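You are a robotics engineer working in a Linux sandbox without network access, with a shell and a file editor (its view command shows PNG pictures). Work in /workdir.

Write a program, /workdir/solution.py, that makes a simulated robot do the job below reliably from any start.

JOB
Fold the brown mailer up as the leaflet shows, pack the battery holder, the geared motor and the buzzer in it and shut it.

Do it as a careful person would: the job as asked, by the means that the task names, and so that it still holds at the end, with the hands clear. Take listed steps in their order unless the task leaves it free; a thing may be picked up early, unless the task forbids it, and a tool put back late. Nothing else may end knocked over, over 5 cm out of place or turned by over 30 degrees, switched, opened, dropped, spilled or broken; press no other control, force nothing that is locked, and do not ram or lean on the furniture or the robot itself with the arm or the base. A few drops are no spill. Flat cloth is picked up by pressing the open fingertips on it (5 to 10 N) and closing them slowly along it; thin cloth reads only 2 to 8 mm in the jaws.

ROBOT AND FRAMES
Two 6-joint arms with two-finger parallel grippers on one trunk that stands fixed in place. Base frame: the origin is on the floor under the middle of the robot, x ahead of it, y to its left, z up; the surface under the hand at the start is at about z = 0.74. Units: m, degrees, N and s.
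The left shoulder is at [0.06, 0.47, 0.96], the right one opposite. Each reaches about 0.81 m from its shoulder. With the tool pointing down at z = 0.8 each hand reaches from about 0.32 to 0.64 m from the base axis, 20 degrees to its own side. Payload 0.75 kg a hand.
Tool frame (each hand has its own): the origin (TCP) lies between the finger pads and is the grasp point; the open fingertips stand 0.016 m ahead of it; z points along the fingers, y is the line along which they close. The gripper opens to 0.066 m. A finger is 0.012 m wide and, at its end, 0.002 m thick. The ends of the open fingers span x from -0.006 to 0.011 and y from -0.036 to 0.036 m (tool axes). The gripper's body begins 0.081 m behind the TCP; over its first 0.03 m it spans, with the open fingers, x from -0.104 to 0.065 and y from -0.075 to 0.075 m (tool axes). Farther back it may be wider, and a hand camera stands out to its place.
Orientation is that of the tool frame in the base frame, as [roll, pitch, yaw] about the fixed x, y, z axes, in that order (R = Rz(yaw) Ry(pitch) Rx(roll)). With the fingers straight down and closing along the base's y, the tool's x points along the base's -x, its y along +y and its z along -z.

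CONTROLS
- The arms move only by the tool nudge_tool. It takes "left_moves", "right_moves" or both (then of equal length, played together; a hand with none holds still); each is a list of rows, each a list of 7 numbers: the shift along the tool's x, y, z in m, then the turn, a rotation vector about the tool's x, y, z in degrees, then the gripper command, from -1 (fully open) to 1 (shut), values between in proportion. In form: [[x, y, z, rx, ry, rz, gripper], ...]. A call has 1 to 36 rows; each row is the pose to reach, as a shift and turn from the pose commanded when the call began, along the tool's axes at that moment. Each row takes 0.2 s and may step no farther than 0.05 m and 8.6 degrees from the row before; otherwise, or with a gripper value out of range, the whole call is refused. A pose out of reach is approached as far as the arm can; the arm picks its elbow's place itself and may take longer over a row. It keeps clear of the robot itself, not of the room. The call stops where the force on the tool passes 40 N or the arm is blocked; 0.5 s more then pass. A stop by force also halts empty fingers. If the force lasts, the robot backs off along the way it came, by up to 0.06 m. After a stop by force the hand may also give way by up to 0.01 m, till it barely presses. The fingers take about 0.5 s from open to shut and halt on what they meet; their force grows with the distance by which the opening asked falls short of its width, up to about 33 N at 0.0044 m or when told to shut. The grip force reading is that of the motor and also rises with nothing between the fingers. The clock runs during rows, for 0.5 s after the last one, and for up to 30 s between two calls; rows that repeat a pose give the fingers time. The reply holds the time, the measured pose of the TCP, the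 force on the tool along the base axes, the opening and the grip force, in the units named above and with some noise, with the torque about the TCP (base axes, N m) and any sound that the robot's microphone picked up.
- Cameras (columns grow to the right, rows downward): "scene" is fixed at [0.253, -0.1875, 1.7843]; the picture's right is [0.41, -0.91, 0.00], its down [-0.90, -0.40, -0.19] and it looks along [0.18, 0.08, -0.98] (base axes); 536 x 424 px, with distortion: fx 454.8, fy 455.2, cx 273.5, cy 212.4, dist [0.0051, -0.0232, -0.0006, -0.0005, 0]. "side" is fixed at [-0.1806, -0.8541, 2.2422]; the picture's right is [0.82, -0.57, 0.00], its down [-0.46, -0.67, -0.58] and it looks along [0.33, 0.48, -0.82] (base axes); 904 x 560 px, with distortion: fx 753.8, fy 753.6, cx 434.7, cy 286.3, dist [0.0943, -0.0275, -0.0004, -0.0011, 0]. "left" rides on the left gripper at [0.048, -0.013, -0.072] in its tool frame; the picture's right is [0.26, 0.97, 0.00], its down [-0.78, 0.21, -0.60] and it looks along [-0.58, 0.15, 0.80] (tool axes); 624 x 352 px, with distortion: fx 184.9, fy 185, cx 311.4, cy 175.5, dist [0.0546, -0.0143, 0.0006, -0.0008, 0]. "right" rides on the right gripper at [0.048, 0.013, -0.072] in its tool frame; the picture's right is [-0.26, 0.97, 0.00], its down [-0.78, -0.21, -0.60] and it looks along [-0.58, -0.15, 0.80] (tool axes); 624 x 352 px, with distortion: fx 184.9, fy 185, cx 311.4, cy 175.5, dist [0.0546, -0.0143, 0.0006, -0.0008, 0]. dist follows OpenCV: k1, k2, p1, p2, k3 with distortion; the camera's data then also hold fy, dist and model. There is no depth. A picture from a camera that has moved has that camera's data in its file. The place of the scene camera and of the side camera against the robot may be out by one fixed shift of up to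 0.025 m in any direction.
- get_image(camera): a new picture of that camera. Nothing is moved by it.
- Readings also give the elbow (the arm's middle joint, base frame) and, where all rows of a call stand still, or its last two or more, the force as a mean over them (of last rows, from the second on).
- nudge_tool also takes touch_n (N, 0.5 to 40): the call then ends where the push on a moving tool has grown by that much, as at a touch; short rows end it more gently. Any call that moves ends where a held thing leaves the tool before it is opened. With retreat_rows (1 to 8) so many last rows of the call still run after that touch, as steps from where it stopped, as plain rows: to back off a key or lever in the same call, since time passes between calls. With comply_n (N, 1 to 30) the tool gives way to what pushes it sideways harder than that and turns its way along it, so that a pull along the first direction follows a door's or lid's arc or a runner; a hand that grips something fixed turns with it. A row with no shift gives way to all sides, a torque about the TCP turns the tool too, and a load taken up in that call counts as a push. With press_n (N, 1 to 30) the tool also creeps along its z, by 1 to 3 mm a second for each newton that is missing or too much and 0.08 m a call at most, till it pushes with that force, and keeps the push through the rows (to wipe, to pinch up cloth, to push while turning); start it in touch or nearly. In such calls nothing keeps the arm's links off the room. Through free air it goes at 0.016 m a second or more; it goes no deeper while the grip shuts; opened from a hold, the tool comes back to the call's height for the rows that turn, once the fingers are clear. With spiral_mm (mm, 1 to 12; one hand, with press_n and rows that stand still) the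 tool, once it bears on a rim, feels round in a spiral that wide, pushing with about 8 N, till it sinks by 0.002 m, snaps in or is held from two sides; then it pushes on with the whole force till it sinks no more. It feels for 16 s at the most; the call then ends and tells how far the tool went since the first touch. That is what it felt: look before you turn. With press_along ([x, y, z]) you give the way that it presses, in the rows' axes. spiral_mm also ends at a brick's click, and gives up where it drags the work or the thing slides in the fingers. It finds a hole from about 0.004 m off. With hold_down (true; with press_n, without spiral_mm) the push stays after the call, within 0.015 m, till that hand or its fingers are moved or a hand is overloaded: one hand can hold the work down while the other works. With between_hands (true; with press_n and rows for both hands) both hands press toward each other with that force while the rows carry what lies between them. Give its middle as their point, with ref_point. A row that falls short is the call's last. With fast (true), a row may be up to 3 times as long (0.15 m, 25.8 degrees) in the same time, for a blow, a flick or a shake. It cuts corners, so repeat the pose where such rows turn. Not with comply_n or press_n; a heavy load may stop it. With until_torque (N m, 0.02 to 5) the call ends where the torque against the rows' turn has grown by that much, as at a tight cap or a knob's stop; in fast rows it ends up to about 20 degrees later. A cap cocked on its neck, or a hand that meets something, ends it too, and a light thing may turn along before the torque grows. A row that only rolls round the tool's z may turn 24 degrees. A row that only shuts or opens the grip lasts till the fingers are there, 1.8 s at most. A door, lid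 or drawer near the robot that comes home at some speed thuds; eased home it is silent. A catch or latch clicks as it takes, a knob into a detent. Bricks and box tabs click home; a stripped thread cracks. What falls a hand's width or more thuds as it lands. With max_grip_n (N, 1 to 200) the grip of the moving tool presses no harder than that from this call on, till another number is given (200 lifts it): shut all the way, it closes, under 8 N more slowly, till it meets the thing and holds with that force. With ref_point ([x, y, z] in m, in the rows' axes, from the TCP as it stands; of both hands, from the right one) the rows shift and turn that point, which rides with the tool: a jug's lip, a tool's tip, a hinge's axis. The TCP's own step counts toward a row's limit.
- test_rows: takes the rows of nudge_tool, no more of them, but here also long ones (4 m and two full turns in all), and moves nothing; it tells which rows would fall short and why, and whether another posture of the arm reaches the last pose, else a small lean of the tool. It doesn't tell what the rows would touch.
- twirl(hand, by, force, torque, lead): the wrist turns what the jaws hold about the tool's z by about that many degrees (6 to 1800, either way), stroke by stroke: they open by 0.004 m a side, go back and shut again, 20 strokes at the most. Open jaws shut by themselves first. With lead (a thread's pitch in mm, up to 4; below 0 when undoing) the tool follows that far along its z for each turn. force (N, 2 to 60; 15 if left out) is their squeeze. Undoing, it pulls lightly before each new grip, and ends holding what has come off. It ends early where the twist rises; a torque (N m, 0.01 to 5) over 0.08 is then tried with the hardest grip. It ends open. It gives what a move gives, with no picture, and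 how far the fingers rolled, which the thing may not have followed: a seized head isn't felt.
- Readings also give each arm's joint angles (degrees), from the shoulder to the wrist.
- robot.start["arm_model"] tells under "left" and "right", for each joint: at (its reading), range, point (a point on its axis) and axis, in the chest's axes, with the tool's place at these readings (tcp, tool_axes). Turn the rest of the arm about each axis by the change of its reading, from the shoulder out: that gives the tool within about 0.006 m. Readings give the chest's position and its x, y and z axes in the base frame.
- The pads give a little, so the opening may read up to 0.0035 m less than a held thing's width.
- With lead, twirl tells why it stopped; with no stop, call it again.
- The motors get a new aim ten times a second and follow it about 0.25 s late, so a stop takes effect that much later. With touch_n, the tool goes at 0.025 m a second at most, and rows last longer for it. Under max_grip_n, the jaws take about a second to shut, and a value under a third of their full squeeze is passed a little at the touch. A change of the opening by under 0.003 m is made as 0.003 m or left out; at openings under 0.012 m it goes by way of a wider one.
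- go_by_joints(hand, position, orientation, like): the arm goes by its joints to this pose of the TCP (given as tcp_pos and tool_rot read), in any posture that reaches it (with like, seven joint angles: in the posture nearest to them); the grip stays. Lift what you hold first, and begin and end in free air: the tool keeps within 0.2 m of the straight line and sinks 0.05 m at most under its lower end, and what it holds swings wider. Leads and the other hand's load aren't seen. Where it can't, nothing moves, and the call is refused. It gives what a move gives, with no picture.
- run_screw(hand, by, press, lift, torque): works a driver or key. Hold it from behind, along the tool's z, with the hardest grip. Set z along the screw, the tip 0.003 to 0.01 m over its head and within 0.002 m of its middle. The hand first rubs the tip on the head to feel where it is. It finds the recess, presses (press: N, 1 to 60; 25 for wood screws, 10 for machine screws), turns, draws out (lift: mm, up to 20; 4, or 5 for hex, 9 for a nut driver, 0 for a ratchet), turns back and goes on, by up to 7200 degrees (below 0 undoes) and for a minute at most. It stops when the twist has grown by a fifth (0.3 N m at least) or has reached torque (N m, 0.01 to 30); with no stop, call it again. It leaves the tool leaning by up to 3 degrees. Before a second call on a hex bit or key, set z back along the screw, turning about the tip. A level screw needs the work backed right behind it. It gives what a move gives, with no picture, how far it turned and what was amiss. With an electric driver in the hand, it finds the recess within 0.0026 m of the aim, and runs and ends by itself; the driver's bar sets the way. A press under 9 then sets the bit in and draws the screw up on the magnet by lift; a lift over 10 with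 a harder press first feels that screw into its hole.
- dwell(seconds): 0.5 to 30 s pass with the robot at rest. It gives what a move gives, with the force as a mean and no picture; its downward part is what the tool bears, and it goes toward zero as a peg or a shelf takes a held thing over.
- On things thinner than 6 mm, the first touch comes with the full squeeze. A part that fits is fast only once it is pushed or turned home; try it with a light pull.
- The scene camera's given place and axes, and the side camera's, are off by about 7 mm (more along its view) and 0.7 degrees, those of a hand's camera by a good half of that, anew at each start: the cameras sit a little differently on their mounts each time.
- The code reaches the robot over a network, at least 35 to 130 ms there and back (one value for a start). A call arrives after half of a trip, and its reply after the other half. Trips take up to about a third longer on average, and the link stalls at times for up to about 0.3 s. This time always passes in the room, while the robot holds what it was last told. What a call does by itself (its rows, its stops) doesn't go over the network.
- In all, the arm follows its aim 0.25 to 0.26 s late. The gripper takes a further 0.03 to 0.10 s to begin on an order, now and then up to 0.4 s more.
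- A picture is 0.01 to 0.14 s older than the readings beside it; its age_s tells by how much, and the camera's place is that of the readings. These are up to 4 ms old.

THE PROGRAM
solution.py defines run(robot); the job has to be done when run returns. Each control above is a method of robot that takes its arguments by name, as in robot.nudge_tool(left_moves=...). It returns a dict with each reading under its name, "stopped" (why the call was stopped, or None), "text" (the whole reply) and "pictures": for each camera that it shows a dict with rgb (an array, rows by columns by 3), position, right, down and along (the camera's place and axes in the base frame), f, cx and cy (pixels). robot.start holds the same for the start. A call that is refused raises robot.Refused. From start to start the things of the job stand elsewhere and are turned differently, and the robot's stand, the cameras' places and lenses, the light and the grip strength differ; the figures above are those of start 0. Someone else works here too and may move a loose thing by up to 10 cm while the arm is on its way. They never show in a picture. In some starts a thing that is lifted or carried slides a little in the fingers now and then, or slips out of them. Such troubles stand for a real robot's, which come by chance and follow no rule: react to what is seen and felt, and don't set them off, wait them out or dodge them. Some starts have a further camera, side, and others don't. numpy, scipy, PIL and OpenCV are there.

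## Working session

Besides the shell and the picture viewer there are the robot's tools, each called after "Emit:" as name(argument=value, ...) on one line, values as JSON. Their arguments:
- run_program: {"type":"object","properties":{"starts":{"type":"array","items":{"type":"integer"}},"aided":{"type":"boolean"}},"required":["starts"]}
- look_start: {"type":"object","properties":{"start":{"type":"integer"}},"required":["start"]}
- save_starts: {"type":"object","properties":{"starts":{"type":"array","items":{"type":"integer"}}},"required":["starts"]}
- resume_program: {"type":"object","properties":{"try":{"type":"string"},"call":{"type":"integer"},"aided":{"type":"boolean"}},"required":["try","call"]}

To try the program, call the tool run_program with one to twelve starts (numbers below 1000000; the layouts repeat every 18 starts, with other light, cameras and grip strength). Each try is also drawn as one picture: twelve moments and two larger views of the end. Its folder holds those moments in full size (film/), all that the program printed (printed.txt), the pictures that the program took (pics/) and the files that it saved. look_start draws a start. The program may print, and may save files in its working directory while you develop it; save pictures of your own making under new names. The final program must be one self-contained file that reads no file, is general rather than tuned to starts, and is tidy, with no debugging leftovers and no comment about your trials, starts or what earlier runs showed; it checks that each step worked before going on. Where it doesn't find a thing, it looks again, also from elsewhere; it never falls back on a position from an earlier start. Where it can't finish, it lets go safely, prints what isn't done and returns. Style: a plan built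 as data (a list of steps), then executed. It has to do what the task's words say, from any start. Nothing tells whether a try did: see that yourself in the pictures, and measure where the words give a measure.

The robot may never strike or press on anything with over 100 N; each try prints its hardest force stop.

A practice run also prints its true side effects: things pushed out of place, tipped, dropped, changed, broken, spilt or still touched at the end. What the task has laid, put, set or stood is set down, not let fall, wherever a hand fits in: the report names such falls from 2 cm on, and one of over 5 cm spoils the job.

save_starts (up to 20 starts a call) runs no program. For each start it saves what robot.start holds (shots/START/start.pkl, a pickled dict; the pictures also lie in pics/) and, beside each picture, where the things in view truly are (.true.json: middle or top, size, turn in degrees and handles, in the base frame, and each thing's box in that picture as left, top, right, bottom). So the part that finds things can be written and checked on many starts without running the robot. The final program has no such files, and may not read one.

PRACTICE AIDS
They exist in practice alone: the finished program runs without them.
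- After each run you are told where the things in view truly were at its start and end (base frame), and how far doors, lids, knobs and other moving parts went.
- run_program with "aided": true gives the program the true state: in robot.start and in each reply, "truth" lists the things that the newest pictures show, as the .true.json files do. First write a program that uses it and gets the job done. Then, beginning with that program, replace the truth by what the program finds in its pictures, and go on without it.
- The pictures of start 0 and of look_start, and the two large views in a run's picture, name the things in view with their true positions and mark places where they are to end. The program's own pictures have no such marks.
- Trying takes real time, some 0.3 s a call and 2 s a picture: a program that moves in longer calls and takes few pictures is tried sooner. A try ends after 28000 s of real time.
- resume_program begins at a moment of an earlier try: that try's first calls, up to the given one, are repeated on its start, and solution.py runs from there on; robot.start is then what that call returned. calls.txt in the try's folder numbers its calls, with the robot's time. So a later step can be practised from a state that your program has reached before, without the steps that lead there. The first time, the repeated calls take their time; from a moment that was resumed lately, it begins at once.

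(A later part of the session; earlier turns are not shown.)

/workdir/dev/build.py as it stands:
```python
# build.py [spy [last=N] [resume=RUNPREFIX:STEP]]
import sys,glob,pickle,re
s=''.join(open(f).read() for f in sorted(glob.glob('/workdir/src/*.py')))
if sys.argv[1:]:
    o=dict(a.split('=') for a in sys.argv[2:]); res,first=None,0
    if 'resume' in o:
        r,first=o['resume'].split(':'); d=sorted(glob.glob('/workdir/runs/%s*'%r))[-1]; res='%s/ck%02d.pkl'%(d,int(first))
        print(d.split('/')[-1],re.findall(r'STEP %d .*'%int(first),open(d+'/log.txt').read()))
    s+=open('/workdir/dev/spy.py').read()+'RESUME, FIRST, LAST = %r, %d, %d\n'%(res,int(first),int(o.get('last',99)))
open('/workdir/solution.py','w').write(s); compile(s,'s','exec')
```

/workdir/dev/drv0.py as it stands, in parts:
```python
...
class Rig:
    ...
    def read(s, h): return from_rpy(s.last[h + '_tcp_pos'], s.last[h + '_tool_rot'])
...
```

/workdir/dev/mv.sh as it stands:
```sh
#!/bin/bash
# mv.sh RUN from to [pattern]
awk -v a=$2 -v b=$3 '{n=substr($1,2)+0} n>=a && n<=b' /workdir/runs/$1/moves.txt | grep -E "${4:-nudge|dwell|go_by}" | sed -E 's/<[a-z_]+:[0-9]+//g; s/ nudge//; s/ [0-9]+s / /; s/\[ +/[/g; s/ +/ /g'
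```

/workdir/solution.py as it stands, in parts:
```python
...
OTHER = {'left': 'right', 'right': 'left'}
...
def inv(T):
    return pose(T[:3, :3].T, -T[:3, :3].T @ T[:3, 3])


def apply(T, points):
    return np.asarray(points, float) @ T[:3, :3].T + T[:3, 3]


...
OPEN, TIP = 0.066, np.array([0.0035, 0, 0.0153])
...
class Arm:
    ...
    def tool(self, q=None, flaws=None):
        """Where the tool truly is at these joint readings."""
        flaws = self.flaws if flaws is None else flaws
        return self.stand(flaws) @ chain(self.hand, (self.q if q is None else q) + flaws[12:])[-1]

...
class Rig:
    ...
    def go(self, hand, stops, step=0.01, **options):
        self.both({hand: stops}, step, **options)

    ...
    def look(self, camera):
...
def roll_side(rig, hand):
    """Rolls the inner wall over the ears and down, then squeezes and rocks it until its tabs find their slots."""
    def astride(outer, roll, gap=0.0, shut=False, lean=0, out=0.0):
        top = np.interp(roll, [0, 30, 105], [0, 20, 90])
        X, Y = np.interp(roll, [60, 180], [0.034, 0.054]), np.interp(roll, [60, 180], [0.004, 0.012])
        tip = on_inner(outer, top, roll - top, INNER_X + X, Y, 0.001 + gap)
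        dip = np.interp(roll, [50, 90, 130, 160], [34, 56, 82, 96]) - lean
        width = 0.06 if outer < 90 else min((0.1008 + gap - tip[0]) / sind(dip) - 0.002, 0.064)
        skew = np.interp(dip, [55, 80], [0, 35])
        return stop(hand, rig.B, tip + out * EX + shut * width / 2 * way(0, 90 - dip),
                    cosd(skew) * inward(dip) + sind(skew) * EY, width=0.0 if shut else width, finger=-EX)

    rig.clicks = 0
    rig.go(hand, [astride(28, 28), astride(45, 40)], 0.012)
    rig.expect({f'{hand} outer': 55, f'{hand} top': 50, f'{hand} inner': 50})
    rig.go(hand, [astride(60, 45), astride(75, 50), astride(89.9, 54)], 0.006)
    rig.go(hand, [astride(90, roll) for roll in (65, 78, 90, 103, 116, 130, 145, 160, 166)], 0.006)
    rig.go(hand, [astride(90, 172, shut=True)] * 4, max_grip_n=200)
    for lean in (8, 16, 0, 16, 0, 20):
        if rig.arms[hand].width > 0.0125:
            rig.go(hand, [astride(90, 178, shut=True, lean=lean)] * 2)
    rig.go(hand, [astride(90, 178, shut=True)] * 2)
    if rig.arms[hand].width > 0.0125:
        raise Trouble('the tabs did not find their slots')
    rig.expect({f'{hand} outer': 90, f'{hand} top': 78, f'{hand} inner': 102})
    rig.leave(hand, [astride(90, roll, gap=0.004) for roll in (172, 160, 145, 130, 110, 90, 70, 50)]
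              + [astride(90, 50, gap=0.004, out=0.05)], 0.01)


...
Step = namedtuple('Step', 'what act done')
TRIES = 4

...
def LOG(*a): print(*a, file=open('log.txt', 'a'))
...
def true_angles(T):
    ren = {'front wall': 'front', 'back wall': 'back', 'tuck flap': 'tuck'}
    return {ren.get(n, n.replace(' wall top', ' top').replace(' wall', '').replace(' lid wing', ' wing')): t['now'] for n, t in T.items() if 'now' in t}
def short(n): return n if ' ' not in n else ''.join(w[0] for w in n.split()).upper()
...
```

Emit:
run_program(starts=[0,1,3,4,5,7,9,15], aided=true)

```text
start 0: the program ran to its end; ended at 1171 s after 429 calls; force stops 0; side effects: none; picture: runs/065_start0/film.png
truly, at the start (base frame, m): brown mailer middle [0.363, -0.165, 0.741], turned -105.0 degrees; battery holder middle [0.364, 0.275, 0.749], turned 40.0 degrees; brown mailer inside top [0.367, -0.166, 0.743], turned -105.0 degrees; geared motor middle [0.429, -0.391, 0.749], turned -167.0 degrees; buzzer middle [0.492, -0.462, 0.748], turned -21.0 degrees; brown mailer left front ear middle [0.305, -0.024, 0.741], turned to -0.0 degrees (shut 90.0, open 0.0); brown mailer front wall middle [0.273, -0.141, 0.741], turned to 0.0 degrees (shut 90.0, open 0.0); brown mailer left outer wall middle [0.396, -0.036, 0.741], turned to -0.0 degrees (shut 90.0, open 0.0); brown mailer left wall top middle [0.406, 0.0, 0.741], turned to 0.0 degrees (shut 90.0, open 0.0); brown mailer left inner wall middle [0.415, 0.035, 0.741], turned to 0.0 degrees (shut 90.0, open 0.0); brown mailer left back ear middle [0.482, -0.07, 0.741], turned to 0.0 degrees (shut 90.0, open 0.0); brown mailer right front ear middle [0.244, -0.259, 0.741], turned to -0.0 degrees (shut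 90.0, open 0.0); brown mailer right inner wall middle [0.311, -0.365, 0.741], turned to 0.0 degrees (shut 90.0, open 0.0); brown mailer back wall middle [0.453, -0.188, 0.741], turned to -0.0 degrees (shut 90.0, open 0.0); brown mailer right wall top middle [0.32, -0.329, 0.741], turned to 0.0 degrees (shut 90.0, open 0.0); brown mailer right outer wall middle [0.33, -0.293, 0.741], turned to -0.0 degrees (shut 90.0, open 0.0)
truly, at the end (base frame, m): brown mailer middle [0.364, -0.004, 0.741], turned -91.0 degrees; battery holder middle [0.396, 0.355, 0.749], turned 40.0 degrees; brown mailer inside top [0.368, -0.004, 0.743], turned -91.0 degrees; geared motor middle [0.376, -0.473, 0.749], turned -167.0 degrees; buzzer middle [0.492, -0.462, 0.748], turned -21.0 degrees
truly, parts that move: brown mailer left front ear turns from 90 (shut) to 0 (open) degrees: -0 at the start, -26.8 to 159.7 on the way, 95.6 at the end; brown mailer front wall turns from 90 (shut) to 0 (open) degrees: 0 at the start, 0 to 146.1 on the way, 87.8 at the end; brown mailer left outer wall turns from 90 (shut) to 0 (open) degrees: -0 at the start, -0.1 to 0.7 on the way, 0.4 at the end; brown mailer left wall top turns from 90 (shut) to 0 (open) degrees: 0 at the start, 0 to 0.6 on the way, 0.5 at the end; brown mailer left inner wall turns from 90 (shut) to 0 (open) degrees: 0 at the start, 0 to 0 on the way, -0 at the end; brown mailer left back ear turns from 90 (shut) to 0 (open) degrees: 0 at the start, -9.7 to 152.6 on the way, 91.1 at the end; brown mailer right front ear turns from 90 (shut) to 0 (open) degrees: -0 at the start, -26.8 to 159.7 on the way, 89.5 at the end; brown mailer right inner wall turns from 90 (shut) to 0 (open) degrees: 0 at the start, 0 to 112.2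 on the way, 66.5 at the end
fold the right side and lock it: the tabs did not click home
fold the right side and lock it: the tabs did not click home
fold the right side and lock it: the tabs did not click home
fold the right side and lock it: the tabs did not click home
Not done: fold the right side and lock it

start 1: the program ran to its end; ended at 1099 s after 424 calls; force stops 0; side effects: none; picture: runs/065_start1/film.png
truly, at the start (base frame, m): brown mailer middle [0.433, -0.152, 0.741], turned -132.0 degrees; battery holder middle [0.513, 0.189, 0.749], turned 51.0 degrees; brown mailer inside top [0.436, -0.155, 0.743], turned -132.0 degrees; geared motor middle [0.265, -0.38, 0.749], turned -34.0 degrees; buzzer middle [0.426, -0.444, 0.748], turned 134.0 degrees; brown mailer front wall middle [0.364, -0.09, 0.741], turned to 0.0 degrees (shut 90.0, open 0.0); brown mailer left front ear middle [0.446, 0.0, 0.741], turned to -0.0 degrees (shut 90.0, open 0.0); brown mailer right front ear middle [0.284, -0.181, 0.741], turned to -0.0 degrees (shut 90.0, open 0.0); brown mailer right back ear middle [0.421, -0.303, 0.741], turned to 0.0 degrees (shut 90.0, open 0.0); brown mailer right lid wing middle [0.496, -0.359, 0.741], turned to 0.0 degrees (shut 90.0, open 0.0); brown mailer left outer wall middle [0.522, -0.053, 0.741], turned to -0.0 degrees (shut 90.0, open 0.0); brown mailer right inner wall middle [0.295, -0.306, 0.741], turned to 0.0 degrees (shut 90.0, open 0.0); brown mailer right wall top middle [0.32, -0.278, 0.741], turned to 0.0 degrees (shut 90.0, open 0.0); brown mailer right outer wall middle [0.345, -0.251, 0.741], turned to -0.0 degrees (shut 90.0, open 0.0); brown mailer left wall top middle [0.547, -0.025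, 0.741], turned to 0.0 degrees (shut 90.0, open 0.0); brown mailer left inner wall middle [0.571, 0.002, 0.741], turned to 0.0 degrees (shut 90.0, open 0.0)
truly, at the end (base frame, m): brown mailer middle [0.365, -0.003, 0.741], turned -92.0 degrees; battery holder middle [0.365, 0.044, 0.752], turned -1.0 degrees; brown mailer inside top [0.369, -0.004, 0.743], turned -92.0 degrees; geared motor middle [0.36, -0.041, 0.752], turned 0.0 degrees; buzzer middle [0.357, -0.002, 0.751], turned -178.0 degrees
truly, parts that move: brown mailer front wall turns from 90 (shut) to 0 (open) degrees: 0 at the start, 0 to 146 on the way, 89.2 at the end; brown mailer left front ear turns from 90 (shut) to 0 (open) degrees: -0 at the start, -26.8 to 159.1 on the way, 89.5 at the end; brown mailer right front ear turns from 90 (shut) to 0 (open) degrees: -0 at the start, -26.8 to 161.2 on the way, 89.5 at the end; brown mailer right back ear turns from 90 (shut) to 0 (open) degrees: 0 at the start, -9.4 to 152.2 on the way, 89.5 at the end; brown mailer right lid wing turns from 90 (shut) to 0 (open) degrees: 0 at the start, 0 to 150.6 on the way, 89.9 at the end; brown mailer left outer wall turns from 90 (shut) to 0 (open) degrees: -0 at the start, -0.1 to 90.4 on the way, 89.6 at the end; brown mailer right inner wall turns from 90 (shut) to 0 (open) degrees: 0 at the start, 0 to 110.1 on the way, 98.8 at the end; brown mailer right wall top turns from 90 (shut) to 0 (open) degrees: 0 at the start, 0 to 87.1 on the way, 80.5 at the end
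done

start 3: the program ran to its end; ended at 1089 s after 429 calls; force stops 0; side effects: none; picture: runs/065_start3/film.png
truly, at the start (base frame, m): brown mailer middle [0.284, 0.008, 0.741], turned -112.0 degrees; battery holder middle [0.346, 0.39, 0.749], turned 79.0 degrees; brown mailer inside top [0.288, 0.006, 0.743], turned -112.0 degrees; geared motor middle [0.382, -0.286, 0.749], turned 140.0 degrees; buzzer middle [0.38, -0.401, 0.748], turned 24.0 degrees; brown mailer left outer wall middle [0.333, 0.131, 0.741], turned to -0.0 degrees (shut 90.0, open 0.0); brown mailer left wall top middle [0.347, 0.166, 0.741], turned to 0.0 degrees (shut 90.0, open 0.0); brown mailer left back ear middle [0.414, 0.087, 0.741], turned to 0.0 degrees (shut 90.0, open 0.0); brown mailer left inner wall middle [0.36, 0.2, 0.741], turned to 0.0 degrees (shut 90.0, open 0.0); brown mailer left front ear middle [0.244, 0.154, 0.741], turned to -0.0 degrees (shut 90.0, open 0.0); brown mailer right lid wing middle [0.415, -0.165, 0.741], turned to 0.0 degrees (shut 90.0, open 0.0); brown mailer right back ear middle [0.325, -0.139, 0.741], turned to 0.0 degrees (shut 90.0, open 0.0); brown mailer back wall middle [0.371, -0.027, 0.741], turned to -0.0 degrees (shut 90.0, open 0.0); brown mailer front wall middle [0.198, 0.042, 0.741], turned to 0.0 degrees (shut 90.0, open 0.0); brown mailer right inner wall middle [0.208, -0.185, 0.741], turned to 0.0 degrees (shut 90.0, open 0.0); brown mailer right wall top middle [0.222, -0.15, 0.741], turned to 0.0 degrees (shut 90.0, open 0.0)
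truly, at the end (base frame, m): brown mailer middle [0.366, -0.002, 0.741], turned -90.0 degrees; battery holder middle [0.367, 0.042, 0.752], turned -1.0 degrees; brown mailer inside top [0.37, -0.002, 0.743], turned -90.0 degrees; geared motor middle [0.358, -0.049, 0.752], turned -180.0 degrees; buzzer middle [0.362, -0.008, 0.751], turned 178.0 degrees
truly, parts that move: brown mailer left outer wall turns from 90 (shut) to 0 (open) degrees: -0 at the start, -0 to 90.4 on the way, 89.6 at the end; brown mailer left wall top turns from 90 (shut) to 0 (open) degrees: 0 at the start, 0 to 98.5 on the way, 87 at the end; brown mailer left back ear turns from 90 (shut) to 0 (open) degrees: 0 at the start, -10.1 to 151.9 on the way, 89.5 at the end; brown mailer left inner wall turns from 90 (shut) to 0 (open) degrees: 0 at the start, 0 to 105.4 on the way, 92.4 at the end; brown mailer left front ear turns from 90 (shut) to 0 (open) degrees: -0 at the start, -27.3 to 161.5 on the way, 89.5 at the end; brown mailer right lid wing turns from 90 (shut) to 0 (open) degrees: 0 at the start, 0 to 150.8 on the way, 90.2 at the end; brown mailer right back ear turns from 90 (shut) to 0 (open) degrees: 0 at the start, -10.1 to 150.1 on the way, 89.5 at the end; brown mailer back wall turns from 90 (shut) to 0 (open) degrees: -0 at the start, -0 to 100.4 on the way, 91.1 at the end
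done

start 4: the program ran to its end; ended at 1159 s after 424 calls; force stops 0; side effects: none; picture: runs/065_start4/film.png
truly, at the start (base frame, m): brown mailer middle [0.419, 0.113, 0.741], turned -49.0 degrees; battery holder middle [0.301, 0.464, 0.749], turned -82.0 degrees; brown mailer inside top [0.422, 0.115, 0.743], turned -49.0 degrees; geared motor middle [0.551, -0.252, 0.749], turned 146.0 degrees; buzzer middle [0.48, -0.16, 0.748], turned -127.0 degrees; brown mailer right front ear middle [0.43, -0.039, 0.741], turned to -0.0 degrees (shut 90.0, open 0.0); brown mailer front wall middle [0.349, 0.052, 0.741], turned to 0.0 degrees (shut 90.0, open 0.0); brown mailer left front ear middle [0.27, 0.144, 0.741], turned to -0.0 degrees (shut 90.0, open 0.0); brown mailer left outer wall middle [0.332, 0.213, 0.741], turned to -0.0 degrees (shut 90.0, open 0.0); brown mailer right outer wall middle [0.506, 0.013, 0.741], turned to -0.0 degrees (shut 90.0, open 0.0); brown mailer left wall top middle [0.308, 0.241, 0.741], turned to 0.0 degrees (shut 90.0, open 0.0); brown mailer right wall top middle [0.531, -0.016, 0.741], turned to 0.0 degrees (shut 90.0, open 0.0); brown mailer left inner wall middle [0.284, 0.269, 0.741], turned to 0.0 degrees (shut 90.0, open 0.0); brown mailer right inner wall middle [0.555, -0.043, 0.741], turned to 0.0 degrees (shut 90.0, open 0.0); brown mailer left back ear middle [0.409, 0.264, 0.741], turned to 0.0 degrees (shut 90.0, open 0.0); brown mailer back wall middle [0.49, 0.174, 0.741], turned to -0.0 degrees (shut 90.0, open 0.0)
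truly, at the end (base frame, m): brown mailer middle [0.389, 0.006, 0.741], turned -82.0 degrees; battery holder middle [0.301, 0.464, 0.749], turned -82.0 degrees; brown mailer inside top [0.393, 0.007, 0.743], turned -82.0 degrees; geared motor middle [0.511, -0.238, 0.749], turned 140.0 degrees; buzzer middle [0.648, -0.206, 0.748], turned -121.0 degrees
truly, parts that move: brown mailer right front ear turns from 90 (shut) to 0 (open) degrees: -0 at the start, -27.9 to 157.3 on the way, 89.5 at the end; brown mailer front wall turns from 90 (shut) to 0 (open) degrees: 0 at the start, 0 to 146.7 on the way, 88.2 at the end; brown mailer left front ear turns from 90 (shut) to 0 (open) degrees: -0 at the start, -27.9 to 159.6 on the way, 95.6 at the end; brown mailer left outer wall turns from 90 (shut) to 0 (open) degrees: -0 at the start, -0.2 to 0.6 on the way, 0.5 at the end; brown mailer right outer wall turns from 90 (shut) to 0 (open) degrees: -0 at the start, -0.1 to 90.5 on the way, 51.3 at the end; brown mailer left wall top turns from 90 (shut) to 0 (open) degrees: 0 at the start, 0 to 0.5 on the way, 0.4 at the end; brown mailer right wall top turns from 90 (shut) to 0 (open) degrees: 0 at the start, 0 to 89.8 on the way, 44.2 at the end; brown mailer left inner wall turns from 90 (shut) to 0 (open) degrees: 0 at the start, 0 to 0 on the way, -0 at the end
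fold the front wall up: a place is beyond the reach of the left hand
fold the right side and lock it: the tabs did not click home
fold the right side and lock it: the tabs did not click home
fold the right side and lock it: the tabs did not click home
fold the right side and lock it: the tabs did not click home
Not done: fold the right side and lock it

start 5: the program ran to its end; ended at 1312 s after 550 calls; force stops 0; side effects: none; picture: runs/065_start5/film.png
truly, at the start (base frame, m): brown mailer middle [0.351, 0.044, 0.741], turned -70.0 degrees; battery holder middle [0.271, 0.313, 0.749], turned -135.0 degrees; brown mailer inside top [0.355, 0.045, 0.743], turned -70.0 degrees; geared motor middle [0.678, -0.192, 0.749], turned -45.0 degrees; buzzer middle [0.479, -0.227, 0.748], turned 157.0 degrees; brown mailer left outer wall middle [0.305, 0.168, 0.741], turned to -0.0 degrees (shut 90.0, open 0.0); brown mailer right front ear middle [0.307, -0.102, 0.741], turned to -0.0 degrees (shut 90.0, open 0.0); brown mailer left wall top middle [0.291, 0.203, 0.741], turned to 0.0 degrees (shut 90.0, open 0.0); brown mailer left back ear middle [0.394, 0.189, 0.741], turned to 0.0 degrees (shut 90.0, open 0.0); brown mailer right outer wall middle [0.397, -0.081, 0.741], turned to -0.0 degrees (shut 90.0, open 0.0); brown mailer right wall top middle [0.41, -0.116, 0.741], turned to 0.0 degrees (shut 90.0, open 0.0); brown mailer left front ear middle [0.223, 0.125, 0.741], turned to -0.0 degrees (shut 90.0, open 0.0); brown mailer right inner wall middle [0.423, -0.15, 0.741], turned to 0.0 degrees (shut 90.0, open 0.0); brown mailer back wall middle [0.438, 0.076, 0.741], turned to -0.0 degrees (shut 90.0, open 0.0); brown mailer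 left inner wall middle [0.279, 0.237, 0.741], turned to 0.0 degrees (shut 90.0, open 0.0); brown mailer front wall middle [0.264, 0.011, 0.741], turned to 0.0 degrees (shut 90.0, open 0.0)
truly, at the end (base frame, m): brown mailer middle [0.369, -0.006, 0.741], turned -91.0 degrees; battery holder middle [0.364, 0.041, 0.752], turned 179.0 degrees; brown mailer inside top [0.373, -0.006, 0.743], turned -91.0 degrees; geared motor middle [0.37, -0.052, 0.752], turned 2.0 degrees; buzzer middle [0.366, -0.011, 0.751], turned -179.0 degrees
truly, parts that move: brown mailer left outer wall turns from 90 (shut) to 0 (open) degrees: -0 at the start, -0.1 to 90.4 on the way, 89.6 at the end; brown mailer right front ear turns from 90 (shut) to 0 (open) degrees: -0 at the start, -24.1 to 158.6 on the way, 89.5 at the end; brown mailer left wall top turns from 90 (shut) to 0 (open) degrees: 0 at the start, 0 to 97.8 on the way, 86.6 at the end; brown mailer left back ear turns from 90 (shut) to 0 (open) degrees: 0 at the start, -10.1 to 151.1 on the way, 89.5 at the end; brown mailer right outer wall turns from 90 (shut) to 0 (open) degrees: -0 at the start, -0.1 to 90.5 on the way, 89.6 at the end; brown mailer right wall top turns from 90 (shut) to 0 (open) degrees: 0 at the start, 0 to 90.1 on the way, 83.1 at the end; brown mailer left front ear turns from 90 (shut) to 0 (open) degrees: -0 at the start, -24.1 to 160.7 on the way, 89.5 at the end; brown mailer right inner wall turns from 90 (shut) to 0 (open) degrees: 0 at the start, 0 to 110.1 on the way, 96.3 at the end
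make room for folding: the battery holder is no longer where it was
make room for folding: the battery holder is no longer where it was
make room for folding: the battery holder is no longer where it was
pack the geared motor: the mailer does not look as it should
done

start 7: the program ran to its end; ended at 1080 s after 385 calls; force stops 1, the hardest at 40 N; side effects: none; picture: runs/065_start7/film.png
truly, at the start (base frame, m): brown mailer middle [0.338, -0.105, 0.741], turned -65.0 degrees; battery holder middle [0.227, 0.262, 0.749], turned -156.0 degrees; brown mailer inside top [0.341, -0.104, 0.743], turned -65.0 degrees; geared motor middle [0.56, -0.345, 0.749], turned -164.0 degrees; buzzer middle [0.645, -0.169, 0.748], turned -100.0 degrees; brown mailer left back ear middle [0.369, 0.043, 0.741], turned to 0.0 degrees (shut 90.0, open 0.0); brown mailer left wall top middle [0.266, 0.049, 0.741], turned to 0.0 degrees (shut 90.0, open 0.0); brown mailer left inner wall middle [0.25, 0.082, 0.741], turned to 0.0 degrees (shut 90.0, open 0.0); brown mailer left outer wall middle [0.282, 0.015, 0.741], turned to -0.0 degrees (shut 90.0, open 0.0); brown mailer left lid wing middle [0.457, 0.075, 0.741], turned to 0.0 degrees (shut 90.0, open 0.0); brown mailer back wall middle [0.422, -0.066, 0.741], turned to -0.0 degrees (shut 90.0, open 0.0); brown mailer left front ear middle [0.203, -0.034, 0.741], turned to -0.0 degrees (shut 90.0, open 0.0); brown mailer right outer wall middle [0.394, -0.225, 0.741], turned to -0.0 degrees (shut 90.0, open 0.0); brown mailer right wall top middle [0.41, -0.259, 0.741], turned to 0.0 degrees (shut 90.0, open 0.0); brown mailer lid middle [0.505, -0.027, 0.741], turned to -0.0 degrees (shut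 90.0, open 0.0); brown mailer right inner wall middle [0.425, -0.292, 0.741], turned to 0.0 degrees (shut 90.0, open 0.0)
truly, at the end (base frame, m): brown mailer middle [0.364, -0.007, 0.741], turned -91.0 degrees; battery holder middle [0.227, 0.262, 0.749], turned -156.0 degrees; brown mailer inside top [0.368, -0.007, 0.743], turned -91.0 degrees; geared motor middle [0.56, -0.345, 0.749], turned -164.0 degrees; buzzer middle [0.645, -0.169, 0.748], turned -100.0 degrees
truly, parts that move: brown mailer left back ear turns from 90 (shut) to 0 (open) degrees: 0 at the start, -8.3 to 153.3 on the way, 91.5 at the end; brown mailer left wall top turns from 90 (shut) to 0 (open) degrees: 0 at the start, 0 to 0.6 on the way, 0.5 at the end; brown mailer left inner wall turns from 90 (shut) to 0 (open) degrees: 0 at the start, 0 to 0 on the way, -0 at the end; brown mailer left outer wall turns from 90 (shut) to 0 (open) degrees: -0 at the start, -0.1 to 0.7 on the way, 0.3 at the end; brown mailer left lid wing turns from 90 (shut) to 0 (open) degrees: 0 at the start, 0 to 0.1 on the way, 0.1 at the end; brown mailer back wall turns from 90 (shut) to 0 (open) degrees: -0 at the start, -0 to 101 on the way, 77.2 at the end; brown mailer left front ear turns from 90 (shut) to 0 (open) degrees: -0 at the start, -25.8 to 159.7 on the way, 95.6 at the end; brown mailer right outer wall turns from 90 (shut) to 0 (open) degrees: -0 at the start, -0 to 90.4 on the way, 51.5 at the end
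fold the right side and lock it: the tabs did not click home
fold the right side and lock it: the tabs did not click home
fold the right side and lock it: stopped in row 20 (right hand): the force on the tool passed its limit at 40 N (the readings are from after the stop); the commanded pose is now the measured one
fold the right side and lock it: the tabs did not click home
Not done: fold the right side and lock it

start 9: the program ran to its end; ended at 1111 s after 392 calls; force stops 0; side effects: none; picture: runs/065_start9/film.png
truly, at the start (base frame, m): brown mailer middle [0.317, -0.12, 0.741], turned -50.0 degrees; battery holder middle [0.253, 0.386, 0.749], turned -73.0 degrees; brown mailer inside top [0.32, -0.117, 0.743], turned -50.0 degrees; geared motor middle [0.357, -0.372, 0.749], turned -142.0 degrees; buzzer middle [0.256, -0.415, 0.748], turned 118.0 degrees; brown mailer left back ear middle [0.31, 0.032, 0.741], turned to 0.0 degrees (shut 90.0, open 0.0); brown mailer back wall middle [0.388, -0.06, 0.741], turned to -0.0 degrees (shut 90.0, open 0.0); brown mailer left lid wing middle [0.387, 0.085, 0.741], turned to 0.0 degrees (shut 90.0, open 0.0); brown mailer lid middle [0.458, -0.002, 0.741], turned to -0.0 degrees (shut 90.0, open 0.0); brown mailer left outer wall middle [0.232, -0.018, 0.741], turned to -0.0 degrees (shut 90.0, open 0.0); brown mailer left wall top middle [0.208, 0.011, 0.741], turned to 0.0 degrees (shut 90.0, open 0.0); brown mailer left inner wall middle [0.185, 0.039, 0.741], turned to 0.0 degrees (shut 90.0, open 0.0); brown mailer right front ear middle [0.324, -0.271, 0.741], turned to -0.0 degrees (shut 90.0, open 0.0); brown mailer tuck flap middle [0.526, 0.054, 0.741], turned to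 -0.0 degrees (shut 90.0, open 0.0); brown mailer right back ear middle [0.465, -0.154, 0.741], turned to 0.0 degrees (shut 90.0, open 0.0); brown mailer right lid wing middle [0.53, -0.088, 0.741], turned to 0.0 degrees (shut 90.0, open 0.0)
truly, at the end (base frame, m): brown mailer middle [0.366, -0.002, 0.741], turned -90.0 degrees; battery holder middle [0.253, 0.386, 0.749], turned -73.0 degrees; brown mailer inside top [0.37, -0.002, 0.743], turned -90.0 degrees; geared motor middle [0.357, -0.372, 0.749], turned -142.0 degrees; buzzer middle [0.256, -0.415, 0.748], turned 118.0 degrees
truly, parts that move: brown mailer left back ear turns from 90 (shut) to 0 (open) degrees: 0 at the start, -9.2 to 151 on the way, 90.1 at the end; brown mailer back wall turns from 90 (shut) to 0 (open) degrees: -0 at the start, -0 to 100.5 on the way, 77.6 at the end; brown mailer left lid wing turns from 90 (shut) to 0 (open) degrees: 0 at the start, 0 to 0.1 on the way, 0.1 at the end; brown mailer lid turns from 90 (shut) to 0 (open) degrees: -0 at the start, -0.1 to 10.1 on the way, 0.9 at the end; brown mailer left outer wall turns from 90 (shut) to 0 (open) degrees: -0 at the start, -0.1 to 0.7 on the way, 0.6 at the end; brown mailer left wall top turns from 90 (shut) to 0 (open) degrees: 0 at the start, 0 to 0.6 on the way, 0.5 at the end; brown mailer left inner wall turns from 90 (shut) to 0 (open) degrees: 0 at the start, 0 to 0 on the way, -0 at the end; brown mailer right front ear turns from 90 (shut) to 0 (open) degrees: -0 at the start, -23.8 to 159.2 on the way, 89.5 at the end
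fold the right side and lock it: the tabs did not click home
fold the right side and lock it: the tabs did not click home
fold the right side and lock it: the tabs did not click home
fold the right side and lock it: the tabs did not click home
Not done: fold the right side and lock it

start 15: the program ran to its end; ended at 1114 s after 390 calls; force stops 0; side effects: none; picture: runs/065_start15/film.png
truly, at the start (base frame, m): brown mailer middle [0.344, 0.047, 0.741], turned -45.0 degrees; battery holder middle [0.252, 0.407, 0.749], turned -169.0 degrees; brown mailer inside top [0.347, 0.05, 0.743], turned -45.0 degrees; geared motor middle [0.602, -0.047, 0.749], turned -83.0 degrees; buzzer middle [0.614, -0.194, 0.748], turned -165.0 degrees; brown mailer left lid wing middle [0.393, 0.257, 0.741], turned to 0.0 degrees (shut 90.0, open 0.0); brown mailer left back ear middle [0.322, 0.197, 0.741], turned to 0.0 degrees (shut 90.0, open 0.0); brown mailer left outer wall middle [0.249, 0.14, 0.741], turned to -0.0 degrees (shut 90.0, open 0.0); brown mailer left wall top middle [0.223, 0.166, 0.741], turned to 0.0 degrees (shut 90.0, open 0.0); brown mailer lid middle [0.473, 0.178, 0.741], turned to -0.0 degrees (shut 90.0, open 0.0); brown mailer back wall middle [0.409, 0.113, 0.741], turned to -0.0 degrees (shut 90.0, open 0.0); brown mailer left inner wall middle [0.197, 0.192, 0.741], turned to 0.0 degrees (shut 90.0, open 0.0); brown mailer tuck flap middle [0.535, 0.241, 0.741], turned to -0.0 degrees (shut 90.0, open 0.0); brown mailer right front ear middle [0.366, -0.104, 0.741], turned to -0.0 degrees (shut 90.0, open 0.0); brown mailer front wall middle [0.279, -0.019, 0.741], turned to 0.0 degrees (shut 90.0, open 0.0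); brown mailer right outer wall middle [0.438, -0.046, 0.741], turned to -0.0 degrees (shut 90.0, open 0.0)
truly, at the end (base frame, m): brown mailer middle [0.368, -0.008, 0.741], turned -90.0 degrees; battery holder middle [0.252, 0.407, 0.749], turned -169.0 degrees; brown mailer inside top [0.372, -0.008, 0.743], turned -90.0 degrees; geared motor middle [0.489, -0.337, 0.749], turned -72.0 degrees; buzzer middle [0.614, -0.194, 0.748], turned -165.0 degrees
truly, parts that move: brown mailer left lid wing turns from 90 (shut) to 0 (open) degrees: 0 at the start, 0 to 0.1 on the way, 0.1 at the end; brown mailer left back ear turns from 90 (shut) to 0 (open) degrees: 0 at the start, -9.2 to 151.1 on the way, 90.2 at the end; brown mailer left outer wall turns from 90 (shut) to 0 (open) degrees: -0 at the start, -0 to 0.7 on the way, 0.3 at the end; brown mailer left wall top turns from 90 (shut) to 0 (open) degrees: 0 at the start, 0 to 0.5 on the way, 0.4 at the end; brown mailer lid turns from 90 (shut) to 0 (open) degrees: -0 at the start, -0.2 to 9.9 on the way, 1 at the end; brown mailer back wall turns from 90 (shut) to 0 (open) degrees: -0 at the start, -0 to 101.2 on the way, 78.1 at the end; brown mailer left inner wall turns from 90 (shut) to 0 (open) degrees: 0 at the start, 0 to 0 on the way, -0 at the end; brown mailer tuck flap turns from 90 (shut) to 0 (open) degrees: -0 at the start, -0 to 33.5 on the way, 12.9 at the end
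fold the right side and lock it: the tabs did not click home
fold the right side and lock it: the tabs did not click home
fold the right side and lock it: the tabs did not click home
fold the right side and lock it: the tabs did not click home
Not done: fold the right side and lock it
```

```bash
cd /workdir; cat > dev/ph.sh <<'E'
#!/bin/bash
# ph.sh RUN STEP [pattern]: moves of the first try of a step
read a b <<< $(grep -E "^(STEP|AGAIN|END)" /workdir/runs/$1/log.txt | grep -A1 "^STEP $2 " | sed -E 's/.*calls? ([0-9]+).*/\1/' | tr '\n' ' ')
/workdir/dev/mv.sh $1 $a $b "$3"
E
chmod +x dev/ph.sh; for s in 0 9 1; do echo == $s; dev/ph.sh 065_start$s 11 "roll_side|lock_side" | tail -n +3; sed -n '/^STEP 11/,/^\(AGAIN 11\|STEP 12\)/p' runs/065_start$s/log.txt | cut -c1-170 | tail -n +3; done
```

```text
== 0
[264] roll_side:1521 | r [87.2 14.3 30. ] off[-1.4 3.3 8.8] F[5 -3 15] w21.2
[265] roll_side:1522 | r [91.7 15.9 26.2] off[0.5 4.4 7.5] F[-1 -2 13] w8.8
[266] roll_side:1526 | r [91.6 15.9 26.2] off[-2.3 4. 9.6] F[-2 -1 14] w8.6
[267] leave:830 | r [139.2 4.2 76.9] off[0.7 0.2 -0.6] F[-3 5 -7] w57.3
[268] lock_side:1539 | r [84.3 4.7 86.5] off[0.3 0.7 1.5] F[4 -5 3] w0.0
[269] lock_side:1541 | r [82.7 4.6 74.1] off[-1.3 0.6 3.1] F[-3 4 20] w0.0
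[270] lock_side:1541 | r [83.9 4.8 73.7] off[-0.1 0.8 2.7] F[-1 1 25] w0.0
[271] leave:830 | r [160.3 4.4 98.8] off[0.3 0.4 -1.2] F[-3 7 -6] w0.0
 [253] fold_side:1569 (0.369 0.001 -89.8) err(0.4 1.3 -0.9) 327/382 front=91(90) RO=8(6) RT=0(3)
   TROUBLE [271] the tabs did not click home ['fold_side:1575', 'lock_side:1546']
 [289] watch:1267 (0.367 -0.002 -91.4) err(1.3 1.6 -0.5) 300/522,412/481,478/545 back=77(72) tuck=14(14) LFE=95(96) RO=51(50) RT=22(44) RI=85(62) RFE=94(90) RBE=91(87)
AGAIN 11 fold the right side and lock it call 291 t=795
== 9
[227] roll_side:1521 | r [88.6 15.1 28.7] off[-0. 4. 7.5] F[7 -4 14] w19.3
[228] roll_side:1522 | r [92.5 15. 22.5] off[1.3 3.5 3.8] F[3 -2 11] w9.0
[229] roll_side:1526 | r [92.5 15. 22.4] off[-1.5 3.2 5.7] F[-2 -1 11] w9.0
[230] leave:830 | r [139.4 3.8 77.3] off[1. -0.2 -0.2] F[-5 6 -6] w57.5
[231] lock_side:1539 | r [84.6 1.6 84.4] off[0.6 -2.4 -0.6] F[4 -6 3] w0.0
[232] lock_side:1541 | r [83.1 3.3 73.5] off[-0.9 -0.7 2.5] F[0 -2 21] w0.0
[233] lock_side:1541 | r [82.7 3.5 72.9] off[-1.3 -0.5 1.9] F[-3 2 24] w0.0
[234] leave:830 | r [160.9 3.1 99.6] off[0.9 -0.9 -0.4] F[-4 6 -6] w0.0
 [216] fold_side:1569 (0.368 -0.000 -89.6) err(-0.1 -1.4 -0.3) 317/373 front=93(90) RO=7(6) RT=0(3) RI=0(3)
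   TROUBLE [234] the tabs did not click home ['fold_side:1575', 'lock_side:1546']
 [252] watch:1267 (0.370 -0.002 -90.6) err(1.2 -0.1 0.7) 379/499,409/539,485/576 front=96(90) back=77(71) LFE=101(96) RO=51(51) RT=21(45) RI=92(61) RFE=96(90)
AGAIN 11 fold the right side and lock it call 254 t=728
== 1
[233] roll_side:1521 | r [88.5 16.1 29.8] off[-0.1 5.1 8.5] F[3 -2 3] w22.2
[234] roll_side:1521 | l [-34.5 -61.2 41.3] off[-0.8 -1.4 -0.2] F[-3 -5 4] w2.0 | r [88.4 16.2 29.8] off[-0.2 5.2 8.6] F[4 -1 9] w22.2
[235] roll_side:1522 | r [89.4 17.8 29.7] off[-1.8 6.4 11. ] F[2 -2 12] w17.2
[236] roll_side:1525 | r [92.3 19.3 28.9] off[-1.7 7.5 13.2] F[-3 1 4] w8.6
[237] roll_side:1526 | r [92.5 19.2 28.1] off[-1.4 7.4 11.5] F[12 -6 12] w9.0
[238] leave:830 | r [133.9 5.2 81.8] off[-4.5 1.2 4.3] F[-5 7 -6] w57.3
[239] lock_side:1539 | r [80.3 4.4 92.3] off[-3.7 0.4 7.3] F[4 -6 3] w0.0
[240] go_by jump:781 | r [81.1 6. 88.5] off[-2.9 2. 3.5] F[1 -2 3] w0.0
[241] lock_side:1541 | r [84. 3.1 70.2] off[0. -0.9 -0.8] F[-4 1 16] w0.0
[242] leave:830 | r [159.8 4.5 99.5] off[-0.2 0.5 -0.5] F[-3 7 -6] w0.0
 [222] fold_side:1569 (0.371 0.001 -89.9) err(-0.2 0.2 0.1) 278/333 front=92(90) RO=8(6) RT=0(3) RI=0(3)
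   [233] roll_side:1521<fold_side:1574: stopped in row 20 (right hand): the held thing left the tool; the commanded pose is now the measured one
   [241] lock_side:1541<fold_side:1575: heard: click, click
 [247] fold_side:1578 (0.373 -0.001 -89.4) err(0.7 -0.4 -0.4) 358/503 back=87(71) tuck=9(13) LFE=92(95) LBE=88(92) RO=90(90) RT=81(81) RI=99(99) RFE=90(90)
STEP 12 fold the left side and lock it call 249 t=678
```

```bash
cd /workdir; for s in 0 1 3 4 5 7 9 15; do echo -n "$s: "; grep -E "roll_side:152[256]|lock_side:1541" runs/065_start$s/moves.txt | grep nudge | sed -E 's/.*(roll_side|lock_side):([0-9]+).*\| ([lr]) \[ *([-0-9.]+) +[-0-9.]+ +([-0-9.]+) *\].* (-?[0-9]+)\] w([0-9.]+)$/\2 \3 \4 \5 \6 \7/' | awk '$1==1522{printf "| %s w%s",$2,$6} $1==1525{printf " R%s",$6} $1==1526{printf " %s z%.0f",$6,$4} $1==1541{printf " P%.1f/%s",$4,$5}'; echo; grep -h "heard" runs/065_start$s/log.txt | sed -E 's/<[a-z_:0-9<]*//' | tr '\n' ' '; echo; done
```

```text
0: | r w8.8 8.6 z26 P74.1/20 P73.7/25| r w8.8 8.8 z23 P74.2/23 P73.2/26| r w8.8 8.8 z21 P74.0/20 P73.4/26| r w8.8 8.8 z20 P73.8/22 P72.9/25

1: | r w17.2 R8.6 9.0 z28 P70.2/16| l w24.6 R17.5 R15.6 R15.2 R11.7 9.0 z25 P70.9/16
   [241] lock_side:1541 heard: click, click    [276] roll_side:1526 heard: click, click 
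3: | r w19.3 R8.7 9.2 z28 P70.2/18| l w23.8 R17.3 R15.3 R15.9 R11.4 9.2 z25 P69.7/15
   [249] lock_side:1541 heard: click, click    [283] roll_side:1526 heard: click, click 
4: | r w8.8 8.8 z29 P74.6/20 P73.4/22| r w8.8 8.8 z22 P74.3/21 P73.4/26| r w9.2 9.2 z23 P75.1/20 P73.9/23| r w8.8 8.8 z21 P74.3/21 P72.2/22

5: | r w22.1 R8.7 9.0 z28 P71.5/20| l w23.5 R17.1 R15.0 R14.6 R11.8 9.0 z26 P70.9/16
   [316] lock_side:1541 heard: click, click    [350] roll_side:1526 heard: click, click 
7: | r w8.9 8.9 z25 P73.1/20 P72.7/25| r w8.9 8.9 z21 P73.3/22 P72.3/25| r w8.6 8.6 z22 P73.1/19 P72.4/24

9: | r w9.0 9.0 z22 P73.5/21 P72.9/24| r w8.7 8.7 z23 P73.6/18 P73.0/25| r w9.0 8.7 z21 P72.9/20 P72.3/27| r w8.7 8.7 z22 P73.4/19 P72.9/27

15: | r w8.9 8.9 z28 P74.6/21 P74.2/26| r w8.9 8.9 z24 P74.2/22 P73.7/27| r w8.9 8.9 z23 P74.5/21 P73.7/28| r w8.9 8.9 z21 P74.1/20 P73.7/24
```

```bash
cd /workdir; cat > dev/x2.py <<'E'

def show(rig, tag, hand):
    for c in ('scene', hand, OTHER[hand]): rig.look(c)
    T = rig.robot.truth; n = rig.robot.n; a = rig.arms[hand]
    LOG(tag, 'w%.1f' % (a.width * 1e3), apply(inv(rig.B) @ a.tool(), TIP) * 1e3, *('%s=%.1f%s' % (short(k), v, '' if True else '?') for k, v in true_angles({k: t for k, t in T.items() if t['n'] > n - 3}).items() if k in (f'{hand} outer', f'{hand} top', f'{hand} inner', 'back', 'front')), 'clicks', rig.clicks)
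E
python3 dev/build.py spy resume=065_start9:11 last=11; python3 - <<'E'
s=open('/workdir/solution.py').read()
a=s.index("    for lean in (8, 16, 0, 16, 0, 20):"); b=s.index("    if rig.arms[hand].width > 0.0125:\n        raise")
s=s[:a]+'''    show(rig,'clamp',hand)
    rig.go(hand, [astride(90, 178, shut=True)] * 2); show(rig,'178',hand)
    for g in (20,12,8):
        rig.go(hand, [astride(90, 178, shut=True)] * 6, max_grip_n=g); show(rig,'grip%d'%g,hand)
    rig.go(hand, [astride(90, 178, shut=True)] * 3, max_grip_n=200); show(rig,'full',hand)
    for lean in (8,16,0):
        rig.go(hand, [astride(90, 178, shut=True, lean=lean)] * 2); show(rig,'lean%d'%lean,hand)
'''+s[b:]
s=s.replace("TRIES = 4","TRIES = 1")+open('/workdir/dev/x2.py').read()
open('/workdir/solution.py','w').write(s)
E
```

```text
065_start9 ['STEP 11 fold the right side and lock it call 203 t=572']
```

Emit:
resume_program(try="065_start9", call=203, aided=true)

```text
start 9: the program ran to its end; ended at 671 s after 69 calls; force stops 0; side effects: none; picture: runs/066_start9/film.png
truly, at the start (base frame, m): brown mailer middle [0.317, -0.12, 0.741], turned -50.0 degrees; battery holder middle [0.253, 0.386, 0.749], turned -73.0 degrees; brown mailer inside top [0.32, -0.117, 0.743], turned -50.0 degrees; geared motor middle [0.357, -0.372, 0.749], turned -142.0 degrees; buzzer middle [0.256, -0.415, 0.748], turned 118.0 degrees; brown mailer left back ear middle [0.31, 0.032, 0.741], turned to 0.0 degrees (shut 90.0, open 0.0); brown mailer back wall middle [0.388, -0.06, 0.741], turned to -0.0 degrees (shut 90.0, open 0.0); brown mailer left lid wing middle [0.387, 0.085, 0.741], turned to 0.0 degrees (shut 90.0, open 0.0); brown mailer lid middle [0.458, -0.002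, 0.741], turned to -0.0 degrees (shut 90.0, open 0.0); brown mailer left outer wall middle [0.232, -0.018, 0.741], turned to -0.0 degrees (shut 90.0, open 0.0); brown mailer left wall top middle [0.208, 0.011, 0.741], turned to 0.0 degrees (shut 90.0, open 0.0); brown mailer left inner wall middle [0.185, 0.039, 0.741], turned to 0.0 degrees (shut 90.0, open 0.0); brown mailer right front ear middle [0.324, -0.271, 0.741], turned to -0.0 degrees (shut 90.0, open 0.0); brown mailer tuck flap middle [0.526, 0.054, 0.741], turned to -0.0 degrees (shut 90.0, open 0.0); brown mailer right back ear middle [0.465, -0.154, 0.741], turned to 0.0 degrees (shut 90.0, open 0.0); brown mailer right lid wing middle [0.53, -0.088, 0.741], turned to 0.0 degrees (shut 90.0, open 0.0)
truly, at the end (base frame, m): brown mailer middle [0.366, -0.001, 0.741], turned -90.0 degrees; battery holder middle [0.253, 0.386, 0.749], turned -73.0 degrees; brown mailer inside top [0.37, -0.001, 0.743], turned -90.0 degrees; geared motor middle [0.357, -0.372, 0.749], turned -142.0 degrees; buzzer middle [0.256, -0.415, 0.748], turned 118.0 degrees; brown mailer left inner wall middle [0.365, 0.206, 0.742], turned to -0.0 degrees (shut 90.0, open 0.0); brown mailer left wall top middle [0.366, 0.169, 0.742], turned to 0.5 degrees (shut 90.0, open 0.0); brown mailer right lid wing middle [0.429, -0.113, 0.867], turned to 1.3 degrees (shut 90.0, open 0.0); brown mailer left lid wing middle [0.429, 0.112, 0.867], turned to 0.1 degrees (shut 90.0, open 0.0); brown mailer right wall top middle [0.366, -0.096, 0.81], turned to 81.8 degrees (shut 90.0, open 0.0); brown mailer left outer wall middle [0.366, 0.132, 0.742], turned to 0.2 degrees (shut 90.0, open 0.0); brown mailer right outer wall middle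 [0.366, -0.099, 0.776], turned to 89.6 degrees (shut 90.0, open 0.0); brown mailer right back ear middle [0.4, -0.096, 0.775], turned to 89.5 degrees (shut 90.0, open 0.0); brown mailer right inner wall middle [0.366, -0.092, 0.777], turned to 97.5 degrees (shut 90.0, open 0.0); brown mailer right front ear middle [0.334, -0.096, 0.774], turned to 89.5 degrees (shut 90.0, open 0.0); brown mailer left back ear middle [0.4, 0.094, 0.775], turned to 90.3 degrees (shut 90.0, open 0.0)
truly, parts that move: brown mailer left back ear turns from 90 (shut) to 0 (open) degrees: 0 at the start, -9.2 to 151 on the way, 90.3 at the end; brown mailer back wall turns from 90 (shut) to 0 (open) degrees: -0 at the start, -0 to 100.5 on the way, 87.8 at the end; brown mailer left lid wing turns from 90 (shut) to 0 (open) degrees: 0 at the start, 0 to 0.1 on the way, 0.1 at the end; brown mailer lid turns from 90 (shut) to 0 (open) degrees: -0 at the start, -0.1 to 10.1 on the way, 0.4 at the end; brown mailer left outer wall turns from 90 (shut) to 0 (open) degrees: -0 at the start, -0.1 to 0.7 on the way, 0.2 at the end; brown mailer left wall top turns from 90 (shut) to 0 (open) degrees: 0 at the start, 0 to 0.6 on the way, 0.5 at the end; brown mailer left inner wall turns from 90 (shut) to 0 (open) degrees: 0 at the start, 0 to 0 on the way, -0 at the end; brown mailer right front ear turns from 90 (shut) to 0 (open) degrees: -0 at the start, -23.8 to 159.2 on the way, 89.5 at the end
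```

```bash
cd /workdir; cut -c1-200 runs/066_start9/log.txt | tail -n +3
```

```text
 [215] fold_side:1572 (0.367 -0.000 -90.0) err(0.2 -0.6 0.3) 315/367 front=93(90) RO=7(6) RT=0(3) RBE=92(92)
clamp w8.7 [91.7 17.3 26.4] front=89.5 RI=110.1 RT=70.0 back=82.8 RO=90.4 clicks 0
178 w8.7 [91.4 17.2 26.2] front=89.5 RI=110.1 RT=69.9 back=82.8 RO=90.4 clicks 0
grip20 w9.0 [91.5 17.1 26.2] front=89.5 RI=110.0 RT=70.1 back=82.8 RO=90.4 clicks 0
grip12 w9.2 [91.9 17.2 26.2] front=89.5 RI=109.1 RT=70.9 back=82.8 RO=90.3 clicks 0
grip8 w9.4 [91.5 17.2 25.1] front=89.5 RI=108.3 RT=71.8 back=82.9 RO=90.3 clicks 0
full w8.7 [91.7 17.2 25. ] front=89.5 RI=108.4 RT=71.8 back=82.9 RO=90.3 clicks 0
lean8 w8.3 [91.1 17.3 25. ] front=89.5 RI=111.2 RT=68.8 back=82.9 RO=90.0 clicks 0
lean16 w11.0 [90.5 17.1 25.3] front=89.5 RI=112.0 RT=66.4 back=82.9 RO=89.9 clicks 0
lean0 w8.7 [93.2 15.2 23.6] front=89.6 RI=102.6 RT=77.7 back=83.2 RO=90.3 clicks 0
   [265] lock_side:1544<fold_side:1578: heard: click, click
 [270] fold_side:1581 (0.368 -0.003 -89.9) err(1.2 -0.2 0.4) 414/496 back=87(83) tuck=10 RO=90(90) RT=81(82) RI=99(98) RFE=90(90)
STEP 12 call 272 (not run)
```

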